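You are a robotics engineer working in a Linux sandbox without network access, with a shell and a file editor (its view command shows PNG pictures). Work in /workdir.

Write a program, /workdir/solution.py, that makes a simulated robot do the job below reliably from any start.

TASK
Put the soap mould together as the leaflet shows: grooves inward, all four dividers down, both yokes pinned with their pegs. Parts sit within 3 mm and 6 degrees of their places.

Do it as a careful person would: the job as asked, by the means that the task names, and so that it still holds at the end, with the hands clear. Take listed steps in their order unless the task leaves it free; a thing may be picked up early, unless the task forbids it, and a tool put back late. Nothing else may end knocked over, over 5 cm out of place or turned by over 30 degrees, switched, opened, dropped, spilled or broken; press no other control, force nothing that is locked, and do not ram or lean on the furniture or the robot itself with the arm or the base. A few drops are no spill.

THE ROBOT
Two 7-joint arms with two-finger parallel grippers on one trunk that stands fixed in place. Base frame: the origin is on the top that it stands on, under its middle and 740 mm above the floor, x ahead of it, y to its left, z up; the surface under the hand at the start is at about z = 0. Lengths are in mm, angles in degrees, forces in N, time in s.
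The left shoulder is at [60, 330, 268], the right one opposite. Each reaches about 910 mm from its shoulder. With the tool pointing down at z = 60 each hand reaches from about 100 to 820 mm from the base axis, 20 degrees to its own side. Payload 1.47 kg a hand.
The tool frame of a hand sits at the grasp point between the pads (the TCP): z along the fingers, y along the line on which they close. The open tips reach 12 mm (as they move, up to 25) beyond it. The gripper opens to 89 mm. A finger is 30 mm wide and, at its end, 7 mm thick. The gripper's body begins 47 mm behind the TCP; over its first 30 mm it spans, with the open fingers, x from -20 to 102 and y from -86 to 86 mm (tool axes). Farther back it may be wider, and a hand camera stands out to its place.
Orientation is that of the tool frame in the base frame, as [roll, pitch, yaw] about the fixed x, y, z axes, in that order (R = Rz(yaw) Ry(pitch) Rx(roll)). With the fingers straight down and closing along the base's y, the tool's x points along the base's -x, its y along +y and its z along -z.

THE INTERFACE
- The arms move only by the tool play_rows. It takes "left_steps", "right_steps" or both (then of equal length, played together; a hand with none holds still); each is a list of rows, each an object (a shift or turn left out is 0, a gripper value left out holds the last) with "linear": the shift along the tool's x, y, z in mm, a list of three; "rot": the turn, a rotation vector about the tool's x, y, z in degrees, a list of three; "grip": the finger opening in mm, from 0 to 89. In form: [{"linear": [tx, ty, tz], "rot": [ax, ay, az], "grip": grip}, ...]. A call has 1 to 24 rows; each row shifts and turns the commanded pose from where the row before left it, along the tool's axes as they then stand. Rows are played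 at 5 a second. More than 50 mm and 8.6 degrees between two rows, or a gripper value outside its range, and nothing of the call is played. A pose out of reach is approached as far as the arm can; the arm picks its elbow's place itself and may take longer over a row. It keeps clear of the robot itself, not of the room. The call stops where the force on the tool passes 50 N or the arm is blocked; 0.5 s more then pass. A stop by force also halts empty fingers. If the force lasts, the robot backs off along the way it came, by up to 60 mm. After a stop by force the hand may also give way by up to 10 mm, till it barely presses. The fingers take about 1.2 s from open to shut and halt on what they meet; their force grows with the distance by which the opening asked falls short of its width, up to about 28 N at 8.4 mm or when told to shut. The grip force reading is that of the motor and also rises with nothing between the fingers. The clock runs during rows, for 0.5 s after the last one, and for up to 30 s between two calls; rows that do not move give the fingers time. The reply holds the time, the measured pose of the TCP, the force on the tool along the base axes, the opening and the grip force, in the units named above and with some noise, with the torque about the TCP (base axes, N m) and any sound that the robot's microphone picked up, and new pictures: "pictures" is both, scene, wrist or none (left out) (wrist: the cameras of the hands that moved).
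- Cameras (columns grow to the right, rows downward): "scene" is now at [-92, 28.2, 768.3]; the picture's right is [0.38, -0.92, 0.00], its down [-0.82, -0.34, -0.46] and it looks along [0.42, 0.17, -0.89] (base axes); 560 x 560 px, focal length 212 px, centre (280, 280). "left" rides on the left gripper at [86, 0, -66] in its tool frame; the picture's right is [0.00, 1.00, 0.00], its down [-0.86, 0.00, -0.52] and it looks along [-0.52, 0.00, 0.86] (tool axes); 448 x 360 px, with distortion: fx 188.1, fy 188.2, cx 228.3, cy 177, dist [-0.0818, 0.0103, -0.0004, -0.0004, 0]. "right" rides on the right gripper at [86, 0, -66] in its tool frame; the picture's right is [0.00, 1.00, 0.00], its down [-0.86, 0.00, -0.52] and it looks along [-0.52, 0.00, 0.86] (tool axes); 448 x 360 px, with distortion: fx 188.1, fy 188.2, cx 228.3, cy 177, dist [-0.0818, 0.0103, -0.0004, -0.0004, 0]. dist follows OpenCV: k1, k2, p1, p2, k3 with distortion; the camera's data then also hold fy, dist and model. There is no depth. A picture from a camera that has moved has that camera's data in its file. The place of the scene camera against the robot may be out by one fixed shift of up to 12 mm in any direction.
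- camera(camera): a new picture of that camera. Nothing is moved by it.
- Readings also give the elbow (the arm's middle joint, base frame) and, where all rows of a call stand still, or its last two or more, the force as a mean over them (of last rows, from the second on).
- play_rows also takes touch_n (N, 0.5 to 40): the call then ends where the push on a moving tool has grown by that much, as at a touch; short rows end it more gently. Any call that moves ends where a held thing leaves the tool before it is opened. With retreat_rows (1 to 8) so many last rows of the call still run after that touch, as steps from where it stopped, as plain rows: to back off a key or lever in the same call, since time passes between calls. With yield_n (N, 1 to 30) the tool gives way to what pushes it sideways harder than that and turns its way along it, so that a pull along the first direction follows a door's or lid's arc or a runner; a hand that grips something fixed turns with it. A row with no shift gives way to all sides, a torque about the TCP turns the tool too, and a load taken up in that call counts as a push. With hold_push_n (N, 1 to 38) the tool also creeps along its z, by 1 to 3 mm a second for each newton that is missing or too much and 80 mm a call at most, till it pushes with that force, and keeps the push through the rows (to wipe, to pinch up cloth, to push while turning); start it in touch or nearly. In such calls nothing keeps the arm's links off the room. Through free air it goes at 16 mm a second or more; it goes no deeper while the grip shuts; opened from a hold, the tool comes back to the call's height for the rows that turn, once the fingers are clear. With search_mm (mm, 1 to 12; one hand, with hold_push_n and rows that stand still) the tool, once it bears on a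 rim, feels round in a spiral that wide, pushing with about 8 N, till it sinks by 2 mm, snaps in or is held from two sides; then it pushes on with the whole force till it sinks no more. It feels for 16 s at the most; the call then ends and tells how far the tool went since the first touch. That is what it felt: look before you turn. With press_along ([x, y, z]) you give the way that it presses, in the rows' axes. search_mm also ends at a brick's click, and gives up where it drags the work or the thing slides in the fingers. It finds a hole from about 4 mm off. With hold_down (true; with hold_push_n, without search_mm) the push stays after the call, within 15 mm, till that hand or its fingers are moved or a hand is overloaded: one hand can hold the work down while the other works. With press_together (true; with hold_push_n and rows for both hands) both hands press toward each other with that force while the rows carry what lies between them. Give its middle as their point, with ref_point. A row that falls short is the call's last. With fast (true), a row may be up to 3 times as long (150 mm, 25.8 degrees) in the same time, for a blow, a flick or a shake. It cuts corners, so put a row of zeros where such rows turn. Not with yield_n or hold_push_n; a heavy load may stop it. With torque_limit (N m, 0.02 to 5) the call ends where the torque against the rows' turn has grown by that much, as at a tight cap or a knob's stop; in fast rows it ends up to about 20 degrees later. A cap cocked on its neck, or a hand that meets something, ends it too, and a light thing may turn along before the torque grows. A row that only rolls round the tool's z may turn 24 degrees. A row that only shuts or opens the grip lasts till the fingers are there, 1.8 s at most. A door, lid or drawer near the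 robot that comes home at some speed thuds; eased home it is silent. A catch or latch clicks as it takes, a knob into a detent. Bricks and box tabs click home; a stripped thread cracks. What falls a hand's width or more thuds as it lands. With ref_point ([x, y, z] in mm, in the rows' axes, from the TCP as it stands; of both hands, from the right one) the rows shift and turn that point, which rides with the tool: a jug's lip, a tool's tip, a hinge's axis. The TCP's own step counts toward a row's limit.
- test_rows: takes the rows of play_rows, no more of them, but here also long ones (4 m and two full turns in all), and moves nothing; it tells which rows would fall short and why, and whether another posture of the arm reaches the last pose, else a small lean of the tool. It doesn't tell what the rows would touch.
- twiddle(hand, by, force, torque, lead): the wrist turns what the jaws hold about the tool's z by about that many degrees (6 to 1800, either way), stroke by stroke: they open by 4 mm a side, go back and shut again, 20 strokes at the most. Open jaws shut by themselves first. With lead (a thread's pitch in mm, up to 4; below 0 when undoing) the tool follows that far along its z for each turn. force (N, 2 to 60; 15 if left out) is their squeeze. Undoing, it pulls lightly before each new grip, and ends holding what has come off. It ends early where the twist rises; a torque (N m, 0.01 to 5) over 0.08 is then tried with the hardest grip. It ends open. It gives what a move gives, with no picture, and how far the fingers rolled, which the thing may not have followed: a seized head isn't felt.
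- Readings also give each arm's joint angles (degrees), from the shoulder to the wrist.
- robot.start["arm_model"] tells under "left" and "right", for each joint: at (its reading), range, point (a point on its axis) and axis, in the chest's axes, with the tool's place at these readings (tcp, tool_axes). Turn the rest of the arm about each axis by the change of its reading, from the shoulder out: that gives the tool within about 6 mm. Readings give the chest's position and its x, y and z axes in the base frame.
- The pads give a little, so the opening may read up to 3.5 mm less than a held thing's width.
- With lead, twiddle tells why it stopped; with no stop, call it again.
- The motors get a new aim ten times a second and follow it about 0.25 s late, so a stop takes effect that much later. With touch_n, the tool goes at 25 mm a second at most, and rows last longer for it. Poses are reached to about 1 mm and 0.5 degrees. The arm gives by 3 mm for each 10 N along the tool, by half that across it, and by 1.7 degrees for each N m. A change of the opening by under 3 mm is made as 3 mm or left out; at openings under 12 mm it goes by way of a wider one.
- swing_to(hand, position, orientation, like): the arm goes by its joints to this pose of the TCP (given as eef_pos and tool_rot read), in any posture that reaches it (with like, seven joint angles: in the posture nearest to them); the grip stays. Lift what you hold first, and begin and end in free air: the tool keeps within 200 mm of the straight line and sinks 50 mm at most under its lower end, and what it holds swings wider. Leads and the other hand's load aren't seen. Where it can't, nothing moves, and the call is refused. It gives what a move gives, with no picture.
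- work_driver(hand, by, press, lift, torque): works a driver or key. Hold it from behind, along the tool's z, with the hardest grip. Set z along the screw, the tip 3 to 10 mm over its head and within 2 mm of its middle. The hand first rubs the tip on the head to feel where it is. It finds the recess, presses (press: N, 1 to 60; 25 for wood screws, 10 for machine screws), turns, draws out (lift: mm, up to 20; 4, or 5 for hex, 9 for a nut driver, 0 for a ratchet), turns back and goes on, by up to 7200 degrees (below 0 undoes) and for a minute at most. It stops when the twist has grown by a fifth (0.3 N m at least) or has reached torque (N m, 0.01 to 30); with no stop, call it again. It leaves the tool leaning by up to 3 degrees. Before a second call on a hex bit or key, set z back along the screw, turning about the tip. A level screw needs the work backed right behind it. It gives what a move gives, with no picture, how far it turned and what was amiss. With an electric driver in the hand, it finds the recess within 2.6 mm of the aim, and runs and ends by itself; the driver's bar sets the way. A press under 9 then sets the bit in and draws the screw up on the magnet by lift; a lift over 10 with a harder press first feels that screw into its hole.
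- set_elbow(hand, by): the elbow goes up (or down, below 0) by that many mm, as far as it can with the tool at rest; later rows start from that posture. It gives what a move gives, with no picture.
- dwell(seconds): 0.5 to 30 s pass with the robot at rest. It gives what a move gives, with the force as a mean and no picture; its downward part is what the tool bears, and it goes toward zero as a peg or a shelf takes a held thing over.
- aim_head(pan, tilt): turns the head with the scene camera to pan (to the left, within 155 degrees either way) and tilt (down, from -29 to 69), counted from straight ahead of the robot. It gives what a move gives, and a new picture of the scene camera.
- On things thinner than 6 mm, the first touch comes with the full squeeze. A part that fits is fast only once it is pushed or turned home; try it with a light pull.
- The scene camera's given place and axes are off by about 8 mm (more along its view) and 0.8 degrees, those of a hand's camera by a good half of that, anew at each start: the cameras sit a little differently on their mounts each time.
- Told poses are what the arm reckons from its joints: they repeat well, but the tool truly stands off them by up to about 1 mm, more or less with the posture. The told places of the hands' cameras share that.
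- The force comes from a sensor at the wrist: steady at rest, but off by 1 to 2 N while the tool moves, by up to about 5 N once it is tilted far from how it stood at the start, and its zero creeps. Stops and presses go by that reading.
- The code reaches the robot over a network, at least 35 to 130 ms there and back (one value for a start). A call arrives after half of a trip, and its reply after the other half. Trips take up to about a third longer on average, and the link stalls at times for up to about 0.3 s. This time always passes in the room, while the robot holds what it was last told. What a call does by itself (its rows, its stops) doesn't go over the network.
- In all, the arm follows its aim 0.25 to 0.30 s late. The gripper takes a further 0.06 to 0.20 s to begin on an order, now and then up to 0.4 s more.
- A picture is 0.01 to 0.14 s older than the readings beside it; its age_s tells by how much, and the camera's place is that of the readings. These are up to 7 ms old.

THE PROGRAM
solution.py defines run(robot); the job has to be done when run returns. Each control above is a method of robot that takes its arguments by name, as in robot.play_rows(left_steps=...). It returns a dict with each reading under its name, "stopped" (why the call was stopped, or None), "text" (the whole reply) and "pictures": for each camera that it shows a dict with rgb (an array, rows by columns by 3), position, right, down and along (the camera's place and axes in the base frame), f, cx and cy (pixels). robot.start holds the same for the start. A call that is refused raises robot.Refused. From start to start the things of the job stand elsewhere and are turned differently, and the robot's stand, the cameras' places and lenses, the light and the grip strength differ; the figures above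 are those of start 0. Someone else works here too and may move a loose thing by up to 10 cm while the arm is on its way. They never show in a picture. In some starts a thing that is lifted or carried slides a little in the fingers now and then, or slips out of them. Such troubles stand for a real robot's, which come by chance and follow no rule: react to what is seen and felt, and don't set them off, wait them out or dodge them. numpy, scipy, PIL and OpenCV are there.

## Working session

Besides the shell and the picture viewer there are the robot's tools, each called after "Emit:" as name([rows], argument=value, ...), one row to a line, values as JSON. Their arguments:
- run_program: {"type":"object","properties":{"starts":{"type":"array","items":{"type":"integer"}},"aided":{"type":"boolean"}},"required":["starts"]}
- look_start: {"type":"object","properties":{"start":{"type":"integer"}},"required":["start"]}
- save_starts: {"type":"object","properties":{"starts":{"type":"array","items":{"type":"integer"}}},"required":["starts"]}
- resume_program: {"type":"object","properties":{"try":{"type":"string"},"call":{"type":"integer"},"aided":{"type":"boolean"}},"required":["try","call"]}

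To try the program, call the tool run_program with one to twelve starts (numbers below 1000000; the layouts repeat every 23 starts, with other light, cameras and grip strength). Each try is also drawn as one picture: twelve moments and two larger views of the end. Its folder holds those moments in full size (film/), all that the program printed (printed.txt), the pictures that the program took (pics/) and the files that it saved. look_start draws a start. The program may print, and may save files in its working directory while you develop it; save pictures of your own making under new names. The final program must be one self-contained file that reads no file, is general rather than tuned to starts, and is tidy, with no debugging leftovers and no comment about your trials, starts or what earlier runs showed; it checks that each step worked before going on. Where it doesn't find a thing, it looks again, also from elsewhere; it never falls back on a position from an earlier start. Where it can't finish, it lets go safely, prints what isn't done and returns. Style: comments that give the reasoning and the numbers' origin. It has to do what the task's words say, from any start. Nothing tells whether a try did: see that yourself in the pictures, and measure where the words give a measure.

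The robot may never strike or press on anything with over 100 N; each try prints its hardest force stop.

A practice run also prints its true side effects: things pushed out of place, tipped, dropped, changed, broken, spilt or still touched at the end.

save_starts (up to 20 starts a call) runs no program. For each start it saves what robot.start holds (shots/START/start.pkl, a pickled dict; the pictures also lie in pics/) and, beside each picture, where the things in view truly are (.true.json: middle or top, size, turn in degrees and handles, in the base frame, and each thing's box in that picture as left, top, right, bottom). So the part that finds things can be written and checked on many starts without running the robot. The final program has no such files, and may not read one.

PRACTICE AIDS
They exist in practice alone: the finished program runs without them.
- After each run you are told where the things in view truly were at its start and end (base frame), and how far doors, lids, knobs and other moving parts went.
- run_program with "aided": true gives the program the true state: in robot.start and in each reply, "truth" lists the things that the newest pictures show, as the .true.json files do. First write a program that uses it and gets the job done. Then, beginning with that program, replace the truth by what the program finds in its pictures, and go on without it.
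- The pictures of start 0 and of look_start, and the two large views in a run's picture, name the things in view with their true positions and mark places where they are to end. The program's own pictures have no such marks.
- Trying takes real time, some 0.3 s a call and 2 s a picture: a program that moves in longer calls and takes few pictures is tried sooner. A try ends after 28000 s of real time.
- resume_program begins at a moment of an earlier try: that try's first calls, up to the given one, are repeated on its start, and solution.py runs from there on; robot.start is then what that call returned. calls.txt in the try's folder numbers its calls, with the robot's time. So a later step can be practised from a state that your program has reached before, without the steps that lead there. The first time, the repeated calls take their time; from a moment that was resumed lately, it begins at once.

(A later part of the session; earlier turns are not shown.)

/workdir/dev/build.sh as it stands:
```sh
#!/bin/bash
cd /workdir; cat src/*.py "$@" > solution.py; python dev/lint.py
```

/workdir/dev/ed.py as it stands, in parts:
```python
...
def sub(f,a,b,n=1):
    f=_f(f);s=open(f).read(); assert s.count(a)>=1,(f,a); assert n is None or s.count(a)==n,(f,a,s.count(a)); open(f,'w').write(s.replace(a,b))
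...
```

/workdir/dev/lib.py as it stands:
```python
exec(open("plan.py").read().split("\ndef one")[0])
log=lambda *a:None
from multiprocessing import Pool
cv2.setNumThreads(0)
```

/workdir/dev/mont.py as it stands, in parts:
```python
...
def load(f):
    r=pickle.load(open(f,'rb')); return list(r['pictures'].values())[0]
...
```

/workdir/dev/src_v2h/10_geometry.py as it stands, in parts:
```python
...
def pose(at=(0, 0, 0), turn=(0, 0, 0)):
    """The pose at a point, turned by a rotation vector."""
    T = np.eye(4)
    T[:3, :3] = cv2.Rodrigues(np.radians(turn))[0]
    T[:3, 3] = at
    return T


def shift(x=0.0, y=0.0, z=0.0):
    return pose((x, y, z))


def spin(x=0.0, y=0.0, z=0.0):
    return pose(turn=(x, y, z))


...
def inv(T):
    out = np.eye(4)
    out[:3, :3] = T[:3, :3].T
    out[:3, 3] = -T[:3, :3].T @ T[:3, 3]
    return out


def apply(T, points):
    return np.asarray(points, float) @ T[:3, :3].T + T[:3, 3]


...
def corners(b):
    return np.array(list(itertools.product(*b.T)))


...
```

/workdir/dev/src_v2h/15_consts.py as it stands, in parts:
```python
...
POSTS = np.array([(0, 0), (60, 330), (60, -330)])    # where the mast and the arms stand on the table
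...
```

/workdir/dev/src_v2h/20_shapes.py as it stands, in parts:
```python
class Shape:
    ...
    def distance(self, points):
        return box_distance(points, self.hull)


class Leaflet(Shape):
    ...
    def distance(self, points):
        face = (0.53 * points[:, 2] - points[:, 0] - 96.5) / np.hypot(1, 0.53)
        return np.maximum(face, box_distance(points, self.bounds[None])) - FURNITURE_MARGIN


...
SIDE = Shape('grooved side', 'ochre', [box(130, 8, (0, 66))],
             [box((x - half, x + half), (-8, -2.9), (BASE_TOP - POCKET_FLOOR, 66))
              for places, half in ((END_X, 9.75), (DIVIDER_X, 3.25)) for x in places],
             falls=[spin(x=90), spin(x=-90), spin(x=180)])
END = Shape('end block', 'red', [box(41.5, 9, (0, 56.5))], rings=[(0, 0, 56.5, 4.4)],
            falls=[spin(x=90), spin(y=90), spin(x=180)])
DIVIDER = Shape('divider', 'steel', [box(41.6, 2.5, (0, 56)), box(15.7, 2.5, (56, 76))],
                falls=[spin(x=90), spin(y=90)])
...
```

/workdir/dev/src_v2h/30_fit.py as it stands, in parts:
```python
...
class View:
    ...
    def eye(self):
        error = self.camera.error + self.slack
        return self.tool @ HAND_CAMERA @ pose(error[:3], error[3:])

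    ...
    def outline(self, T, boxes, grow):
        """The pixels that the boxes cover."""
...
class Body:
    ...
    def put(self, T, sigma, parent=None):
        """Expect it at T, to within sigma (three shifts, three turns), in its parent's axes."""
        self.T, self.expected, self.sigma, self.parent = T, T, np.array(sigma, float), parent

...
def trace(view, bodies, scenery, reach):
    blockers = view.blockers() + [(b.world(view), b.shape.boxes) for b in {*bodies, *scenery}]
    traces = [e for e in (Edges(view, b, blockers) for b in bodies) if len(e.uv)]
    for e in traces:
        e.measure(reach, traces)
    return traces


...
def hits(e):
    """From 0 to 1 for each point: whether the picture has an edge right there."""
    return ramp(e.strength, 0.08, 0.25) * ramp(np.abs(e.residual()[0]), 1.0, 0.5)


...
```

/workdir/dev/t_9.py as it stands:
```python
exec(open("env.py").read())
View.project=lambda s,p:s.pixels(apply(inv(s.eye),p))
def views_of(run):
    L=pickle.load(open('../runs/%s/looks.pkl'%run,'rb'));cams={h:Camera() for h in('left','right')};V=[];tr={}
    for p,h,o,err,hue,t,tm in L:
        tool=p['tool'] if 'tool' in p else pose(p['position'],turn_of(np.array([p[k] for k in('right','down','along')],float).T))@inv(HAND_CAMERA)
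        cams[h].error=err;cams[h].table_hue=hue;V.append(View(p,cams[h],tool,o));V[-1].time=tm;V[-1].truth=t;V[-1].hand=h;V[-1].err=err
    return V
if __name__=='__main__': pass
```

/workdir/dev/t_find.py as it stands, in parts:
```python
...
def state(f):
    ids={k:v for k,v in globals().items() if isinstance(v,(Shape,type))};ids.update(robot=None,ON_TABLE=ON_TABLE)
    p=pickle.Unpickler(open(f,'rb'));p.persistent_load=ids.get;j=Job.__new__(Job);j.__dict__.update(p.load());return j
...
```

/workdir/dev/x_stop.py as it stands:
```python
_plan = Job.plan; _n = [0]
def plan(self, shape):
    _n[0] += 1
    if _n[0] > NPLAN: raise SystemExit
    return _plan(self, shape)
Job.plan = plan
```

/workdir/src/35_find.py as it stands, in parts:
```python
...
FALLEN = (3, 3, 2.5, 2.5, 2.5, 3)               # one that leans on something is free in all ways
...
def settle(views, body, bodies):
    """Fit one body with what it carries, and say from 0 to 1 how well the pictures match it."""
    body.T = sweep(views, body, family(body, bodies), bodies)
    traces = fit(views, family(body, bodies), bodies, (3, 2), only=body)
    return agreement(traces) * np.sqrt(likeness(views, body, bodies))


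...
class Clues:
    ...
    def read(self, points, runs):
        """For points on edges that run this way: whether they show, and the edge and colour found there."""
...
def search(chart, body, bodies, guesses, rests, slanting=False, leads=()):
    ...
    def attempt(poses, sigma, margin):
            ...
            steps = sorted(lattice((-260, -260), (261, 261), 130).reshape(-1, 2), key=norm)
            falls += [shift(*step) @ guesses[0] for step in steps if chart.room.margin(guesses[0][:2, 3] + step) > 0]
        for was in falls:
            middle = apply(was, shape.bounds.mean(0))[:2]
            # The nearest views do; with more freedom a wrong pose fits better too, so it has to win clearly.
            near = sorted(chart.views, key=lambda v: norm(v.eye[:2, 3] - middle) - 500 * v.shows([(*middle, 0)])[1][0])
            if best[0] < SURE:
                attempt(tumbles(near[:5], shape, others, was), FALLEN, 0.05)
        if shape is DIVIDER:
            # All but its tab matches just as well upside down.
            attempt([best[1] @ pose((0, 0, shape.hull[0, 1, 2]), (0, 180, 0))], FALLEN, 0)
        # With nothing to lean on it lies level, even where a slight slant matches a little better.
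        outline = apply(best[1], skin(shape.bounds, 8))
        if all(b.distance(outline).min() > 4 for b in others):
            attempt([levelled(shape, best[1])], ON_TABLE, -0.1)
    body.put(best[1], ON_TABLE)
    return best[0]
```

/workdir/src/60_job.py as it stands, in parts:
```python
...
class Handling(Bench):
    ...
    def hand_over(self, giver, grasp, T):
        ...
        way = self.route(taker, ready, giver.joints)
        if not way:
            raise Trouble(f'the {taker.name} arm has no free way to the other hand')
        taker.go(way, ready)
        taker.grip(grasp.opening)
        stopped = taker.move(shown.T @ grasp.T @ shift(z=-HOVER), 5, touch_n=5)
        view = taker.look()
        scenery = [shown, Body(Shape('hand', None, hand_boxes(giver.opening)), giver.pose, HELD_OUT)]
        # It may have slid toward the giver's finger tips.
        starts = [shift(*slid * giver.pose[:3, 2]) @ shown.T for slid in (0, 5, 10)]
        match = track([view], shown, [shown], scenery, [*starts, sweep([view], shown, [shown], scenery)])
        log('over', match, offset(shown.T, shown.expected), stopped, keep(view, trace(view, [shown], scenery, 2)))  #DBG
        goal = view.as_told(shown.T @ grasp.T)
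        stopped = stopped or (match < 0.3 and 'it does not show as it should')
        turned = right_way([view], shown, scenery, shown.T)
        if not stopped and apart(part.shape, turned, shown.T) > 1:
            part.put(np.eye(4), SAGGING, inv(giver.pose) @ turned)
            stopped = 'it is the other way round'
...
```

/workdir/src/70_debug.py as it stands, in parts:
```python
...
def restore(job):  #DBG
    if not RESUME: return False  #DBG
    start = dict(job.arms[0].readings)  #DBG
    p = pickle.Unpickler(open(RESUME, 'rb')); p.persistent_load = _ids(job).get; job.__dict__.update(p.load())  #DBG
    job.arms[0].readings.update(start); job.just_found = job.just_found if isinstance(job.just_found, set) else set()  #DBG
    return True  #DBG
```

View /workdir/dev/a.png

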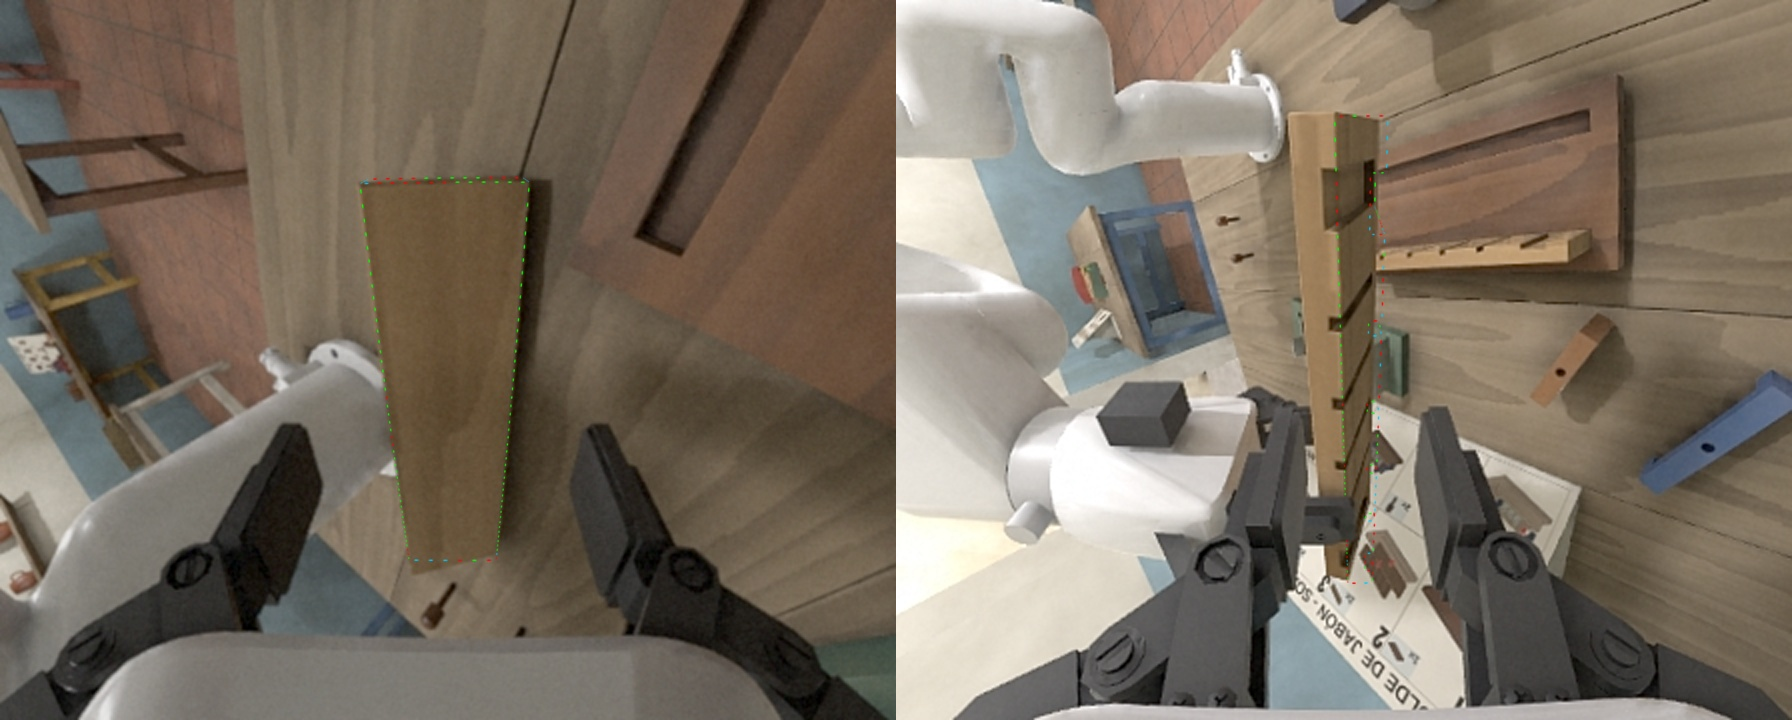

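```bash
cd /workdir/dev; cat t_far.py; cat t_416.py; cat ed.py; grep -h '^over' ../runs/0[3-6]*/log.txt | awk '{print $2}' | sort -n | tr '\n' ' '; echo; grep -h '^over' ../runs/0[45]*/log.txt | head -40
```

```text
exec(open("t_find.py").read().split("def one")[0])
class Out(Exception): pass
cv2.setNumThreads(0)
run=sys.argv[1];t=float(sys.argv[2])
j=state('../runs/%s/s%06.1f.pkl'%(run,t));V=[v for v in views_of(run) if v.time>t+.1]
for v in V: v.camera=[a for a in j.arms if a.name==v.hand][0].camera
j.bodies=[b for b in j.bodies if b.shape];b=[b for b in j.bodies if b.lost][0];t0=time.time()
j.just_found=set()
def look_at(*a):
    if not V: raise Out
    return [V.pop(0)]
j.look_at=look_at;log=lambda *a:print('%.0fs'%(time.time()-t0),*a,flush=True)
try: j.recover(b)
except (Out,Trouble) as e: print(repr(e))
print(b.middle,b.lost)
exec(open("lib.py").read())
import json
from PIL import Image
def picview(j,f):
    p=json.load(open(f[:-3]+'json'));p['rgb']=np.array(Image.open(f).convert('RGB'));arm=j.arms['right' in f.split('/')[-1]]
    return View(p,arm.camera,pose(p['position'],turn_of(np.array([p[k] for k in('right','down','along')],float).T))@inv(HAND_CAMERA),89)
if __name__=='__main__':
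    j=state('../runs/059_start416/s0174.4.pkl');j.just_found=set()
    V=[picview(j,'../runs/058_start416/pics/%s_right.png'%n) for n in(104,107,110,114)]
    b=[b for b in j.bodies if b.lost][0];b.put(pose((176,-308,70),(0,0,-80)),ON_TABLE)
    j.look_at=lambda *a:[V.pop(0)];log=lambda *a:print(*a)
    j.recover(b);print(b.T,b.middle);log=lambda *a:None
    pickle.dump(b.T,open('T416.pkl','wb'))
    print(apply(b.T,corners(SIDE.bounds)).round())
    G=seating_grasps(SIDE)+lifting_grasps(b,j.resting)
    for g in G:
        goal=b.T@g.T
        if goal[2,2]<-.6 and abs(goal[2,1])<.75:
            s=[j.strain(a,goal,g.opening,b) for a in j.arms]
            if min(s)<np.inf: print(g.seats,g.width,'%.1f'%g.cost,goal[:3,3].round(),goal[:3,2].round(2),goal[2,1].round(2),s)
    print(len(G),len(lifting_grasps(b,j.resting)))
import glob
def _f(f): return glob.glob('/workdir/src/'+f+'*')[0]
def sub(f,a,b,n=1):
    f=_f(f);s=open(f).read(); assert s.count(a)>=1,(f,a); assert n is None or s.count(a)==n,(f,a,s.count(a)); open(f,'w').write(s.replace(a,b))
def cut(f,a,b,new):
    f=_f(f);s=open(f).read(); i=s.index(a); k=s.index(b,i) if b else len(s); open(f,'w').write(s[:i]+new+s[k:])
0.10 0.14 0.38 0.40 0.41 0.43 0.43 0.44 0.48 0.49 0.49 0.50 0.50 0.50 0.52 0.52 0.53 0.53 0.54 0.54 0.55 0.56 0.56 0.57 0.57 0.57 0.58 0.60 0.60 0.61 0.62 0.62 0.62 0.63 0.63 0.64 0.64 0.66 0.67 0.67 0.71 0.72 0.73 0.74 0.75 0.76 0.76 0.76 0.77 0.77 0.77 0.78 0.78 0.78 0.79 0.79 0.79 0.80 0.80 0.82 0.86 0.88 
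over 0.60 [ 1.53  0.65  0.54 -0.1  -0.24 -0.17] None k002
over 0.10 [-0.73 -1.04  1.39  0.22  0.39 -0.15] None k004
over 0.14 [-0.42 -1.03  1.86  0.31  0.13  0.06] None k005
over 0.86 [-0.3   0.32  0.08 -0.1  -0.1  -0.22] None k007
over 0.57 [1.   0.61 1.73 0.45 0.3  0.07] None k026
over 0.56 [ 0.88 -0.18  1.1   0.66  0.37  0.18] None k027
over 0.43 [ 2.66  6.77  1.88 -0.11  0.02 -0.1 ] None k028
over 0.49 [ 3.1   6.49  3.95  0.53 -0.33 -0.17] None k029
over 0.55 [-0.52 -2.21  0.23  0.59  0.55  0.58] None k030
over 0.56 [-0.37 -1.87 -0.94 -0.31 -0.05 -0.12] None k041
over 0.67 [-1.49  3.62 -0.34 -0.17  0.25 -0.22] None k046
over 0.76 [ 0.19 -0.14 -1.48  0.27 -2.24  2.43] None k057
over 0.57 [ 2.98 -4.24  2.53 -1.25 -0.34  0.36] None k020
over 0.63 [-1.02  0.27  0.11 -0.12 -0.07  0.21] None k021
over 0.53 [ 0.   -0.61 -0.79 -0.23 -0.07  0.01] None k034
over 0.77 [-0.07 -1.21 -0.09 -0.12 -0.09 -0.  ] None k041
over 0.79 [ 0.77 -0.19 -1.83  0.08  0.09 -0.01] None k048
over 0.43 [-0.21  0.62  0.08  0.1   0.2  -0.23] None k054
over 0.49 [-1.43 -3.36 -1.42 -0.07 -0.02  0.03] None k060
over 0.76 [ 0.39  0.15  0.12  0.19  0.13 -0.11] None k003
over 0.80 [ 0.47 -1.27 -0.3   0.17  0.05 -0.05] None k013
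over 0.61 [-1.04 -2.26  0.3   2.94  0.25 -0.01] None k040
over 0.62 [-1.74 -0.98 -1.2   0.34  0.54 -0.33] None k046
over 0.62 [ 1.11  0.78 -0.84  0.05  0.05  0.07] None k066
over 0.60 [-0.71 -2.85  1.54 -0.16  0.43 -0.57] None k035
over 0.67 [-0.14  0.85 -0.02 -0.18  0.16 -0.11] None k042
over 0.48 [ 0.23 -0.31  0.59 -0.18 -0.01  0.01] None k056
over 0.41 [-0.54 -2.52 -2.42 -0.16  0.   -0.  ] None k061
over 0.40 [-0.83 -2.74 -2.96 -0.09  0.04 -0.05] None k062
over 0.58 [-0.42 -2.4   1.32 -0.13  0.06  0.07] None k066
over 0.62 [ 0.15  3.96  2.75 -0.51 -0.17  0.06] None k002
over 0.72 [ 0.55  0.87 -0.26  0.07 -0.05  0.1 ] None k002
over 0.64 [-0.66  4.27 -7.63 -0.28  0.07 -0.03] None k002
```

```bash
cd /workdir/dev; export OMP_NUM_THREADS=1; cat lib.py; sed -n 1,30p t_find.py; cat > t_60.py <<'E'
exec(open("t_find.py").read().split("def one")[0])
cv2.setNumThreads(0)
run='060_start416'
j=state('../runs/%s/s0174.4.pkl'%run);V=[v for v in views_of(run) if v.time>174.5]
for v in V: v.camera=[a for a in j.arms if a.name==v.hand][0].camera
print([(v.time,v.hand,v.eye[:3,3].round()) for v in V])
b=[b for b in j.bodies if b.lost][0]
T=pickle.load(open('T416.pkl','rb'));print(T)
for n in (4,6):
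    b.put(T,FALLEN);print(settle(V[:n],b,j.resting),b.middle,b.T[2,:3])
ims=[]
for v in V[:6]:
    im=(255*(v.rgb/255.)**.7).astype(np.uint8).copy()
    for e in trace(v,[b],j.resting,2):
        for p,h in zip(e.uv,hits(e)): cv2.circle(im,tuple(np.rint(p).astype(int).tolist()),1,(0,255,0) if h>.5 else (255,0,0),-1)
    ims.append(im)
cv2.imwrite('a.png',np.vstack([np.hstack(ims[:3]),np.hstack(ims[3:])])[:,:,::-1])
E
python t_60.py
```

```text
exec(open("plan.py").read().split("\ndef one")[0])
log=lambda *a:None
from multiprocessing import Pool
cv2.setNumThreads(0)
exec(open("t_9.py").read().split("if __name__")[0])
class J: pass
_G=Grasp
class Grasp(_G):
    def __new__(c,*a): return _G.__new__(c,*(a if len(a)==5 else (*a[:3],a[2]+18,a[3])))
def state(f):
    ids={k:v for k,v in globals().items() if isinstance(v,(Shape,type))};ids.update(robot=None,ON_TABLE=ON_TABLE)
    p=pickle.Unpickler(open(f,'rb'));p.persistent_load=ids.get;j=Job.__new__(Job);j.__dict__.update(p.load());return j
def one(a):
    run,f=a;j=state(f);V=views_of(run);shape,was,n,k=j.dropped;V=V[n-k:n]
    b=Body(shape,was,ON_TABLE);B=j.bodies+[b];t=time.time();ch=Chart(V,j.room,was[:2,3],260)
    m=search(ch,b,B,[],True);fl=turn_hole_up(V,b);T=b.T;t1=time.time()-t;t=time.time();out=[]
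    c=apply(T,shape.bounds.mean(0));tr=min((x for x in V[0].truth+V[1].truth if SH.get(x['name']) is shape),key=lambda x:norm(x['centre']-c))
    im=draw(V[0],trace(V[0],[b],B,2),2)
    for P in tumbles(V,shape,j.bodies,was[:2,3],60):
        b.put(P,FALLEN);mm=settle(V,b,B);out.append('%.2f/%.0f'%(mm,norm(apply(b.T,shape.bounds.mean(0))-tr['centre'])))
    print(run[4:],shape.name,'%.2f'%m,c-tr['centre'],'up',T[2,:3],tr['tilt'],fl,'%.0fs'%t1,'| part.',*out,'%.0fs'%(time.time()-t),flush=True)
    uv=np.clip(V[0].project(c)*2,150,(746,570)).astype(int)
    return im[uv[1]-150:uv[1]+150,uv[0]-150:uv[0]+150]
if __name__=='__main__':
  from multiprocessing import Pool
  cv2.setNumThreads(0)
  mont(Pool(2).map(one,[(r,f) for r in sys.argv[1:] for f in sorted(glob.glob('../runs/%s/s*.pkl'%r))],1),6,'a.png')
[(209.9, 'right', array([ 327., -312.,  311.])), (212.7, 'right', array([ 256., -179.,  310.])), (217.2, 'right', array([ 171., -543.,  310.])), (222.2, 'right', array([181., -73., 310.])), (245.8, 'right', array([ 258., -460.,  310.])), (250.3, 'right', array([149., -18., 311.])), (286.8, 'right', array([ 221., -270.,  165.])), (295.3, 'right', array([ 220., -113.,  311.])), (298.1, 'right', array([ 291., -246.,  310.])), (301.3, 'right', array([144., -90., 311.])), (304.6, 'right', array([ 342., -364.,  310.])), (325.5, 'right', array([ 259., -457.,  311.])), (330.0, 'right', array([151., -16., 311.])), (364.6, 'right', array([201., -83., 158.])), (396.1, 'left', array([232., 243., 377.]))]
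[[   0.25    0.74   -0.63  170.74]
 [  -0.97    0.2    -0.16 -245.5 ]
 [   0.01    0.65    0.76    4.4 ]
 [   0.      0.      0.      1.  ]]
0.7238593274851782 [ 149.91 -251.33   28.14] [0.01 0.64 0.77]
0.692590189031001 [ 149.84 -251.29   28.2 ] [0.01 0.64 0.77]
```

View /workdir/dev/a.png

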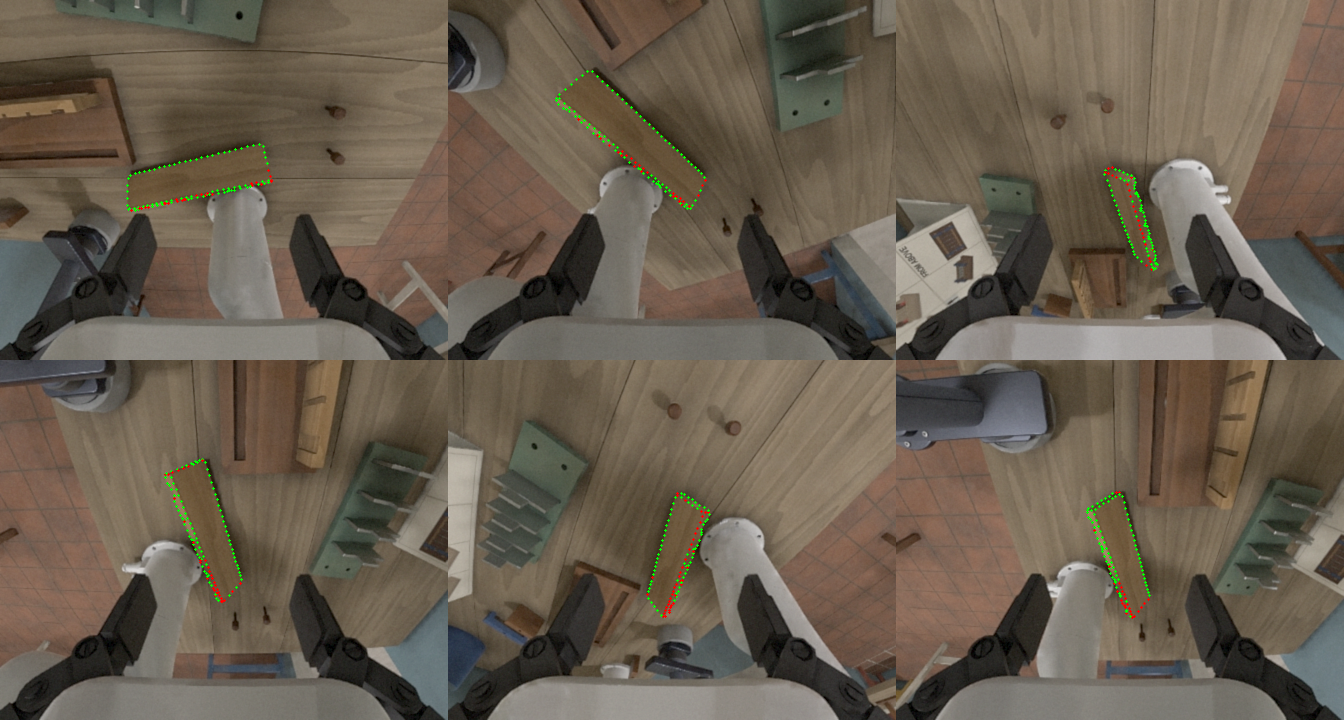

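```bash
cd /workdir/dev; export OMP_NUM_THREADS=1; python - <<'E'
from ed import *
sub('35','''        if shape is DIVIDER:
            # All but its tab''','''        if np.abs(best[1][2, :3]).max() < 0.99:
            # The edge that it leans from shows better than how far it leans.
            foot = shift(*min(corners(shape.bounds), key=lambda corner: apply(best[1], corner)[2]))
            attempt([best[1] @ foot @ spin(x=roll) @ inv(foot) for roll in (-12, 12, -24, 24)], FALLEN, 0.03)
        if shape is DIVIDER:
            # All but its tab''')
sub('35','''        if all(b.distance(outline).min() > 4 for b in others):''','''        if all(b.distance(outline).min() > 4 for b in others) and cdist(outline[:, :2], POSTS).min() > 70:''')
sub('70',"job.just_found = job.just_found if isinstance(job.just_found, set) else set()","job.__dict__.setdefault('leads', {})")
E
sed -i 's/^j.just_found=set()/j.just_found=set();j.__dict__.setdefault("leads",{})/' t_far.py; python t_far.py 060_start416 174.4;python t_far.py 060_start416 286.8; cat t_rec.py; cat rec_new.out | cut -c1-200
```

```text
17s   marks [  3.32 -12.43   0.   -16.69]
17s find grooved side 0.7243798212905861 [ 170.52 -246.29    2.89] -75.36821131413232 [0.01 0.64 0.77] 4
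[ 150.   -251.5    28.21] False
17s   marks [  3.12 -15.01   0.   -20.64]
17s find grooved side 0.6191184529398125 [ 170.62 -245.6     5.21] -74.93207957555789 [0.01 0.63 0.78] 4
41s   marks [  4.6  -21.42   0.   -28.81]
41s find grooved side 0.5912583497994024 [ 170.36 -245.72    4.5 ] -74.96998209887322 [0.01 0.63 0.77] 6
[ 150.14 -250.97   30.04] False
exec(open("t_find.py").read().split("def one")[0])
class Out(Exception): pass
def cases(runs):
    C=[]
    for run in runs:
        txt=open('../runs/%s/log.txt'%run).read().split('\n@')[1:]
        for a,b in zip(txt,txt[1:]):
            if os.environ.get('ONLY','')+' has slipped' in a: C.append((run,float(b.split()[0])))
    return C
def one(c):
    run,t=c;j=state('../runs/%s/s%06.1f.pkl'%c);V=[v for v in views_of(run) if v.time>t+.1][:4];V0=list(V)
    for v in V: v.camera=[a for a in j.arms if a.name==v.hand][0].camera
    j.bodies=[b for b in j.bodies if b.shape];globals()['CHANCE']=np.random.default_rng(int(os.environ.get('SEED',0)))
    b=[b for b in j.bodies if b.lost][0];M=[];t0=time.time()
    def look_at(*a):
        if not V: raise Out
        return [V.pop(0)]
    j.look_at=look_at;globals()['log']=lambda *a:a[0]=='find' and M.append(a[2])
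    try: j.recover(b)
    except (Out,Trouble): pass
    T=[x for v in V0 for x in v.truth if SH.get(x['name']) is b.shape and all(norm(o.middle-x['centre'])>9 for o in j.resting if o is not b)]
    tr=min(T,key=lambda x:norm(x['centre']-b.middle)) if T else None
    s='%s %.0f %s %.2f err %s tilt %.0f/%s %.0fs'%(run[2:],t,b.shape.name,M[0],tr and round(norm(tr['centre']-b.middle)),np.degrees(np.arccos(b.world()[2,2].clip(-1,1))),tr and tr['tilt'],time.time()-t0)
    if PLAN and M[0]>MATCH:
        t0=time.time();b.lost=False;j.strains.clear();st=j.pick([b],lambda p:seating_grasps(p.shape)+lifting_grasps(p,j.resting),np.inf);s+=' plan %.0f %.0fs'%(st.cost,time.time()-t0)
    return s
_one=one
def one(c):
    try: return _one(c)
    except Exception as e: return '%s %s EXC %r 0 0 0 0 0 0'%(*c,e)
PLAN=os.environ.get('PLAN')
if __name__=='__main__':
  from multiprocessing import Pool
  cv2.setNumThreads(0)
  C=[(a.split(':')[0],float(a.split(':')[1])) for a in sys.argv[1:] if ':' in a]+cases([a for a in sys.argv[1:] if ':' not in a])
  for s in Pool(2).imap(one,C): print(s,flush=True)
1_start1 334 divider 0.86 err 2 tilt 7/7 3s
1_start1 383 divider 0.67 err 2 tilt 0/0 3s
1_start1 484 divider 0.84 err 2 tilt 10/10 3s
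1_start1 563 divider 0.67 err 2 tilt 43/47 12s
1_start1 1008 divider 0.83 err None tilt 90/None 3s
1_start10 341 divider 0.83 err 2 tilt 0/0 3s
1_start10 387 divider 0.86 err 2 tilt 113/111 10s
1_start10 547 divider 0.80 err 1 tilt 7/7 3s
1_start10 605 divider 0.84 err 1 tilt 10/10 3s
1_start10 730 divider 0.78 err 1 tilt 14/14 3s
1_start10 869 divider 0.29 err 129 tilt 167/141 13s
1_start12 393 divider 0.87 err 1 tilt 7/7 3s
1_start12 473 divider 0.94 err 1 tilt 90/90 12s
1_start12 670 divider 0.87 err 1 tilt 10/10 3s
1_start12 762 divider 0.83 err 1 tilt 10/11 2s
1_start12 903 divider 0.73 err 1 tilt 44/47 10s
1_start12 1208 divider 0.37 err 233 tilt 31/90 10s
1_start16 395 divider 0.89 err 1 tilt 10/10 3s
1_start16 474 divider 0.87 err 1 tilt 13/13 3s
1_start16 624 divider 0.86 err 2 tilt 0/0 3s
1_start16 691 divider 0.87 err 1 tilt 10/10 3s
1_start16 918 divider 0.84 err 1 tilt 15/15 3s
1_start16 1004 divider 0.38 err 268 tilt 21/90 10s
1_start20 610 divider 0.86 err 1 tilt 7/7 3s
1_start20 663 divider 0.60 err 4 tilt 12/10 10s
1_start20 727 divider 0.60 err 5 tilt 12/10 10s
1_start20 925 divider 0.80 err 1 tilt 0/3 4s
1_start20 979 divider 0.89 err 1 tilt 7/7 3s
1_start20 1098 divider 0.87 err 1 tilt 7/7 2s
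1_start20 1149 divider 0.90 err 1 tilt 93/94 12s
1_start20 1323 divider 0.96 err 2 tilt 89/90 10s
1_start3 449 divider 0.84 err 0 tilt 7/7 2s
1_start3 521 divider 0.89 err 1 tilt 7/7 2s
1_start3 626 divider 0.85 err 1 tilt 0/0 2s
1_start3 686 divider 0.83 err 1 tilt 10/10 3s
1_start3 843 divider 0.88 err 0 tilt 7/7 2s
1_start3 903 divider 0.93 err 1 tilt 95/95 10s
1_start3 1086 divider 0.87 err 1 tilt 88/90 11s
```

```bash
cd /workdir/dev; python - <<'E'
from ed import *
sub('60','''        # It may have slid toward the giver's finger tips.
        starts = [shift(*slid * giver.pose[:3, 2]) @ shown.T for slid in (0, 5, 10)]''','''        # It may have slid toward the giver's finger tips, or lain higher than it seemed to when it was taken.
        starts = [shift(*slid * giver.pose[:3, 2]) @ shown.T for slid in (0, 5, 10, -6, -12)]''')
E
cat ../runs/058_start421/printed.txt; sed -n '470,660p' ../runs/058_start421/calls.txt | cut -c1-110 | awk 'NR%1==0' | head -200; ls ../runs/058_start421/pics | tr '\n' ' '
```

```text
Trying again: the grooved side did not go down.
Trying again: the grooved side did not go down.
Trying again: the grooved side did not go down.
Trying again: the end block has slipped out of the fingers.
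Trying again: the divider has slipped out of the fingers.
Trying again: the fingers did not get hold of the divider.
Trying again: the divider has slipped out of the fingers.
Trying again: the divider was not handed over: stopped in row 4 (right hand): the held thing left the tool; the commanded pose is now the measured one.
Trying again: the divider has slipped out of the fingers.
Trying again: the fingers did not get hold of the divider.
Trying again: the divider does not show where it was.
Not finished: no arm can get at the divider. Not in place: 1 x divider, 2 x yoke, 2 x peg.
470 999.6 s play_rows
471 1001.3 s play_rows
472 1002.8 s play_rows
473 1006.5 s play_rows
474 1008.6 s play_rows
475 1009.7 s play_rows
476 1011.4 s play_rows
477 1011.6 s camera
478 1037.7 s play_rows
479 1039.9 s swing_to
480 1042.2 s swing_to
481 1045.1 s swing_to
482 1048.0 s swing_to
483 1050.3 s play_rows
484 1051.4 s play_rows
485 1051.5 s camera
486 1055.6 s play_rows
487 1058.1 s play_rows
488 1059.7 s play_rows
489 1061.6 s play_rows
490 1063.1 s play_rows
491 1064.8 s play_rows
492 1068.5 s swing_to
493 1069.4 s play_rows
494 1069.5 s camera
495 1074.8 s play_rows
496 1075.0 s camera
497 1076.8 s play_rows
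498 1078.7 s play_rows
499 1080.0 s play_rows
500 1081.7 s play_rows
501 1083.0 s play_rows
502 1084.5 s play_rows
503 1086.0 s play_rows
504 1087.8 s play_rows
505 1088.9 s play_rows
506 1090.4 s play_rows
507 1091.5 s play_rows
508 1093.2 s play_rows
509 1094.7 s play_rows
510 1098.4 s play_rows
511 1100.6 s play_rows
512 1101.9 s play_rows
513 1103.7 s play_rows
514 1103.8 s camera
515 1135.1 s play_rows
516 1137.1 s swing_to
517 1139.2 s play_rows
518 1141.3 s play_rows
519 1141.4 s camera
520 1143.0 s play_rows
521 1145.4 s play_rows
522 1148.8 s play_rows
523 1149.7 s play_rows
524 1151.8 s play_rows
525 1153.7 s play_rows
526 1155.2 s play_rows
527 1157.7 s play_rows
528 1159.3 s swing_to
529 1161.4 s play_rows
530 1164.6 s play_rows
531 1166.4 s play_rows
532 1167.7 s play_rows
533 1169.6 s play_rows
534 1179.3 s play_rows
535 1182.0 s swing_to
536 1184.1 s play_rows
537 1185.1 s play_rows
538 1185.2 s camera
539 1186.8 s play_rows
540 1189.1 s play_rows
541 1192.3 s play_rows
542 1193.2 s play_rows
543 1196.6 s play_rows
544 1198.7 s play_rows
545 1200.4 s play_rows
546 1202.5 s play_rows
547 1205.2 s swing_to
548 1206.2 s play_rows
549 1206.3 s camera
550 1208.6 s swing_to
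551 1211.2 s swing_to
552 1213.0 s swing_to
553 1214.8 s swing_to
554 1216.6 s play_rows
555 1218.5 s play_rows
556 1218.6 s camera
557 1222.4 s swing_to
558 1225.3 s swing_to
559 1228.2 s swing_to
560 1230.5 s swing_to
561 1231.4 s play_rows
562 1231.5 s camera
563 1235.5 s swing_to
564 1236.4 s play_rows
565 1236.6 s camera
566 1268.6 s swing_to
567 1270.7 s play_rows
568 1271.6 s play_rows
569 1271.8 s camera
570 1273.2 s play_rows
571 1275.5 s play_rows
572 1278.7 s play_rows
573 1279.7 s play_rows
574 1281.7 s play_rows
575 1283.6 s play_rows
576 1285.1 s play_rows
577 1287.6 s play_rows
578 1288.8 s swing_to
579 1291.0 s play_rows
580 1294.1 s play_rows
581 1298.2 s play_rows
582 1299.5 s play_rows
583 1301.2 s play_rows
584 1311.1 s play_rows
585 1313.4 s swing_to
586 1315.4 s swing_to
587 1318.2 s swing_to
588 1319.6 s swing_to
589 1322.5 s play_rows
590 1323.4 s play_rows
591 1323.5 s camera
592 1325.2 s play_rows
593 1327.5 s play_rows
594 1330.6 s play_rows
595 1331.5 s play_rows
596 1333.6 s play_rows
597 1335.5 s play_rows
598 1337.1 s play_rows
599 1339.6 s play_rows
600 1341.8 s play_rows
601 1344.7 s swing_to
602 1347.2 s swing_to
603 1348.8 s swing_to
604 1351.2 s swing_to
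605 1352.8 s swing_to
606 1354.6 s play_rows
607 1354.7 s camera
608 1357.8 s swing_to
609 1360.5 s swing_to
610 1362.3 s swing_to
611 1364.1 s swing_to
612 1365.9 s play_rows
613 1368.1 s play_rows
614 1368.3 s camera
615 1371.7 s swing_to
616 1373.5 s swing_to
617 1375.3 s swing_to
618 1378.4 s swing_to
619 1379.5 s play_rows
620 1379.6 s camera
621 1383.6 s swing_to
622 1384.5 s play_rows
623 1384.6 s camera
624 1402.0 s swing_to
625 1404.3 s swing_to
626 1407.4 s swing_to
627 1409.5 s swing_to
628 1411.8 s play_rows
629 1412.7 s play_rows
630 1412.8 s camera
631 1414.6 s play_rows
632 1416.9 s play_rows
633 1419.8 s play_rows
634 1420.9 s play_rows
635 1423.0 s play_rows
636 1424.9 s play_rows
637 1426.4 s play_rows
638 1430.1 s play_rows
639 1432.5 s swing_to
640 1434.8 s swing_to
641 1436.7 s swing_to
642 1437.6 s play_rows
643 1439.5 s play_rows
644 1440.9 s play_rows
645 1441.1 s camera
646 1442.2 s play_rows
647 1445.2 s swing_to
648 1446.8 s swing_to
649 1449.3 s swing_to
650 1452.0 s swing_to
651 1454.0 s swing_to
652 1456.1 s swing_to
653 1457.0 s play_rows
654 1458.9 s play_rows
655 1459.0 s camera
656 1463.0 s swing_to
657 1465.8 s swing_to
658 1468.5 s swing_to
659 1471.2 s swing_to
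660 1473.8 s swing_to
000_left.json 000_left.png 000_right.json 000_right.png 000_scene.json 000_scene.png 006_left.json 006_left.png 009_left.json 009_left.png 011_left.json 011_left.png 014_left.json 014_left.png 015_right.json 015_right.png 017_right.json 017_right.png 020_right.json 020_right.png 022_right.json 022_right.png 029_left.json 029_left.png 034_left.json 034_left.png 042_right.json 042_right.png 047_right.json 047_right.png 054_left.json 054_left.png 067_left.json 067_left.png 069_left.json 069_left.png 083_left.json 083_left.png 093_right.json 093_right.png 103_right.json 103_right.png 106_right.json 106_right.png 131_right.json 131_right.png 135_right.json 135_right.png 138_right.json 138_right.png 141_right.json 141_right.png 146_right.json 146_right.png 157_right.json 157_right.png 160_right.json 160_right.png 180_right.json 180_right.png 183_right.json 183_right.png 186_right.json 186_right.png 190_right.json 190_right.png 194_right.json 194_right.png 204_right.json 204_right.png 206_right.json 206_right.png 229_right.json 229_right.png 233_right.json 233_right.png 236_right.json 236_right.png 239_right.json 239_right.png 244_right.json 244_right.png 255_right.json 255_right.png 257_right.json 257_right.png 269_right.json 269_right.png 274_right.json 274_right.png 281_left.json 281_left.png 284_left.json 284_left.png 291_right.json 291_right.png 299_left.json 299_left.png 308_left.json 308_left.png 310_left.json 310_left.png 322_left.json 322_left.png 327_left.json 327_left.png 336_left.json 336_left.png 339_left.json 339_left.png 357_left.json 357_left.png 363_left.json 363_left.png 374_left.json 374_left.png 378_left.json 378_left.png 382_left.json 382_left.png 387_left.json 387_left.png 391_left.json 391_left.png 400_left.json 400_left.png 402_left.json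 402_left.png 421_left.json 421_left.png 426_left.json 426_left.png 438_left.json 438_left.png 445_right.json 445_right.png 448_right.json 448_right.png 454_left.json 454_left.png 459_left.json 459_left.png 468_left.json 468_left.png 470_left.json 470_left.png 489_left.json 489_left.png 498_right.json 498_right.png 507_right.json 507_right.png 509_right.json 509_right.png 528_right.json 528_right.png 536_left.json 536_left.png 546_left.json 546_left.png 548_left.json 548_left.png 566_left.json 566_left.png 572_left.json 572_left.png 591_left.json 591_left.png 603_left.json 603_left.png 610_right.json 610_right.png 616_left.json 616_left.png 619_left.json 619_left.png 624_left.json 624_left.png 646_right.json 646_right.png 663_left.json 663_left.png 670_right.json 670_right.png 676_left.json 676_left.png 679_left.json 679_left.png 687_right.json 687_right.png 702_left.json 702_left.png 712_left.json 712_left.png 721_right.json 721_right.png 725_right.json 725_right.png 732_left.json 732_left.png 736_left.json 736_left.png 742_right.json 742_right.png 750_left.json 750_left.png 762_right.json 762_right.png 768_left.json 768_left.png 771_left.json 771_left.png 776_right.json 776_right.png 779_right.json 779_right.png 782_right.json 782_right.png 786_right.json 786_right.png 789_right.json 789_right.png 793_right.json 793_right.png 797_right.json 797_right.png 801_right.json 801_right.png 804_right.json 804_right.png 809_right.json 809_right.png 815_right.json 815_right.png 818_right.json 818_right.png 821_right.json 821_right.png 824_right.json 824_right.png 
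```

```bash
cd /workdir; cat > dev/x_cfg.py <<'E'
RUN, FULL, LOST, NPLAN = '058_start421', (SIDE, END), (DIVIDER,), 99
WAS = shift(330, -50, 280)
E
bash dev/build.sh dev/x_cfg.py dev/x_truth.py dev/x_stop.py
```

```text
BAD {('open', 2301), ('glob', 2299), ('convert', 2301)}
unused: ['HOLDER_FLOOR', 'WAS']
```

Emit:
resume_program(try="058_start421", call=646, aided=true)

```text
start 421: the program ran to its end; ended at 1944 s after 183 calls; force stops 0; side effects: none; picture: runs/061_start421/film.png
truly, at the start (base frame, mm): mould base middle [304.0, 49.0, 10.0], turned -17.0 degrees; grooved side middle [240.0, 467.0, 33.0], turned 88.0 degrees; end block middle [182.0, 232.0, 28.0], turned -90.0 degrees; blue yoke middle [409.0, 511.0, 15.0], turned -178.0 degrees; locking peg middle [172.0, -106.0, 25.0], turned -8.0 degrees; grooved side middle [235.0, -220.0, 33.0], turned -90.0 degrees; end block middle [394.0, 234.0, 28.0], turned 131.0 degrees; locking peg middle [86.0, -168.0, 25.0], turned -162.0 degrees; divider middle [328.0, -130.0, 42.0], turned -73.0 degrees; divider middle [343.0, -178.0, 42.0], turned -73.0 degrees; divider middle [358.0, -226.0, 42.0], turned -73.0 degrees; divider middle [372.0, -273.0, 42.0], turned -73.0 degrees; divider holder middle [359.0, -230.0, 9.0], turned -73.0 degrees; leaflet middle [641.0, 180.0, 133.0], turned -91.0 degrees
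truly, at the end (base frame, mm): mould base middle [313.0, 47.0, 10.0], turned -18.0 degrees; grooved side middle [299.0, 4.0, 44.0], turned 162.0 degrees; end block middle [214.0, 79.0, 48.0], turned -18.0 degrees; blue yoke middle [407.0, 511.0, 15.0], turned -178.0 degrees; locking peg middle [172.0, -106.0, 25.0], turned -8.0 degrees; grooved side middle [326.0, 90.0, 44.0], turned -18.0 degrees; end block middle [412.0, 15.0, 48.0], turned 162.0 degrees; blue yoke middle [104.0, 461.0, 15.0], turned -148.0 degrees; locking peg middle [86.0, -168.0, 25.0], turned -162.0 degrees; divider middle [454.0, 469.0, 18.0], turned -159.0 degrees; divider middle [331.0, 41.0, 58.0], turned 162.0 degrees; divider middle [369.0, 29.0, 58.0], turned 162.0 degrees; divider middle [256.0, 65.0, 58.0], turned -18.0 degrees; soap pot middle [630.0, 590.0, 65.0], turned -82.0 degrees; leaflet middle [641.0, 180.0, 133.0], turned -91.0 degrees
Trying again: the right arm has no free way.
Trying again: the right arm has no free way.
Trying again: the fingers did not get hold of the divider.
Trying again: the fingers did not get hold of the divider.
Not finished: no arm can get at the divider. Not in place: 1 x divider, 2 x yoke, 2 x peg.
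```

```bash
cd /workdir; sed -n '/^vacant/,$p' runs/061_start421/log.txt | cut -c1-220; grep -E '^(truth|lost)' runs/061_start421/log.txt; ls runs/061_start421
```

```text
vacant [0, 0, 1, 2, 2]
@1442.2
find divider 0.44 [ 392.59 -132.71   -0.63] -72.52 [0.03 0.62 0.78] 4
find divider 0.44 [ 391.86 -130.68    0.11] -72.85 [0.01 0.64 0.77] 6
@1550.2
plan divider 6.07 ('right', 'take', array([ 344.94, -144.71,   59.47]), array([ 0.61,  0.18, -0.77]), np.float64(107.14823856917675)) 4s
NOWAY right [ 26.4 -10.6   0.9 126.2   0.2  64.4  27.3] [-57.3  -7.7  -2.3  97.   -0.3  90.7   0.4] [ 25.31 -37.47   0.   178.76 -95.14   5.52  11.22] [70 70 70 70 70]
TROUBLE the right arm has no free way
@1550.2
plan divider 6.52 ('right', 'take', array([ 344.94, -144.71,   59.47]), array([ 0.61,  0.18, -0.77]), np.float64(-72.85176143082326)) 5s
NOWAY right [ 26.4 -10.6   0.9 126.2   0.2  64.4  27.3] [-57.3  -7.7  -2.3  97.   -0.3  90.7   0.4] [  25.37  -37.46    0.    178.75  -95.08    5.56 -168.79] [70 70 70 70 70]
TROUBLE the right arm has no free way
@1550.2
plan divider 9.54 ('left', 'take', array([ 342.51, -143.38,   61.79]), array([ 0.67, -0.07, -0.74]), np.float64(-82.54327090347365)) 10s
check divider 0.38 [-0.97  1.62 -0.    0.   -0.    0.96]
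   k001
grip 0.00 [1.4 0.6 0.1] [-0.53 -0.3   0.5   0.15 -0.2   0.06]
take divider None [-0.53 -0.3   0.4   0.15 -0.2   0.06]
TROUBLE the fingers did not get hold of the divider
@1605.6
find divider 0.26 [ 402.12 -125.75   -1.  ] -89.18 [0.05 0.6  0.8 ] 4
find divider 0.44 [ 411.43 -196.21    0.74] -73.01 [0.02 0.45 0.89] 6
@1664.0
plan divider 2.87 ('left', 'take', array([ 377.85, -205.33,   69.37]), array([ 0.44,  0.12, -0.89]), np.float64(-73.01130109831792)) 3s
check divider 0.48 [-4.19 -0.28 -0.    0.   -0.   -0.17]
   k002
grip 0.00 [ 1.5  0.3 -0.2] [-0.33  0.48  0.16  0.15 -0.08  0.08]
take divider None [-0.33  0.48  0.06  0.15 -0.08  0.08]
TROUBLE the fingers did not get hold of the divider
@1705.7
find divider 0.33 [ 413.73 -203.73    0.12] -72.88 [0.01 0.44 0.9 ] 4
find divider 0.34 [ 415.09 -208.83    0.14] -72.95 [0.01 0.44 0.9 ] 6
find divider 0.30 [ 414.79 -208.6    -0.69] -72.94 [0.01 0.43 0.9 ] 10
find divider 0.83 [485.33 480.8    2.87] 110.10 [ 0.   -0.91  0.42] 18
@1885.9
plan divider 45.35 ('left', 'take', array([456.1 , 470.07,  20.49]), array([-0.,  0., -1.]), np.float64(20.102978005166555)) 4s
check divider 0.96 [ 0.55  0.77 -0.08  0.   -0.01  0.5 ]
   k003
feel None [-0.02  0.36 -4.72  0.16  0.19 -0.09] 1.86
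grip 83.20 [ 1.6  0.  -0.1] [ 0.28  0.66 -1.12  0.2   0.09 -0.09]
@1930.1
plan divider inf None 2s
GIVE UP no arm can get at the divider
truth mould base [313.0, 47.0, 10.0] -18.00 0
truth grooved side [299.0, 4.0, 44.0] 162.00 0
truth end block [214.0, 79.0, 48.0] -18.00 0
truth blue yoke [408.0, 511.0, 15.0] -178.00 0
truth locking peg [172.0, -106.0, 25.0] -8.00 0
truth grooved side [326.0, 90.0, 44.0] -18.00 0
truth end block [412.0, 15.0, 48.0] 162.00 0
truth locking peg [86.0, -168.0, 25.0] -162.00 0
truth divider [454.0, 469.0, 18.0] -159.00 65
truth divider [331.0, 41.0, 58.0] 162.00 0
truth divider [369.0, 29.0, 58.0] 162.00 0
truth divider [256.0, 65.0, 58.0] -18.00 0
truth divider holder [359.0, -231.0, 9.0] -73.00 0
truth blue yoke [104.0, 461.0, 15.0] -148.00 0
lost divider [330. -50. 318.]
calls.txt
film
film.png
k001.jpg
k002.jpg
k003.jpg
log.txt
looks.pkl
pics
printed.txt
s1442.2.pkl
s1550.2.pkl
s1605.6.pkl
s1664.0.pkl
s1705.7.pkl
s1885.9.pkl
s1930.1.pkl
solution.py
```

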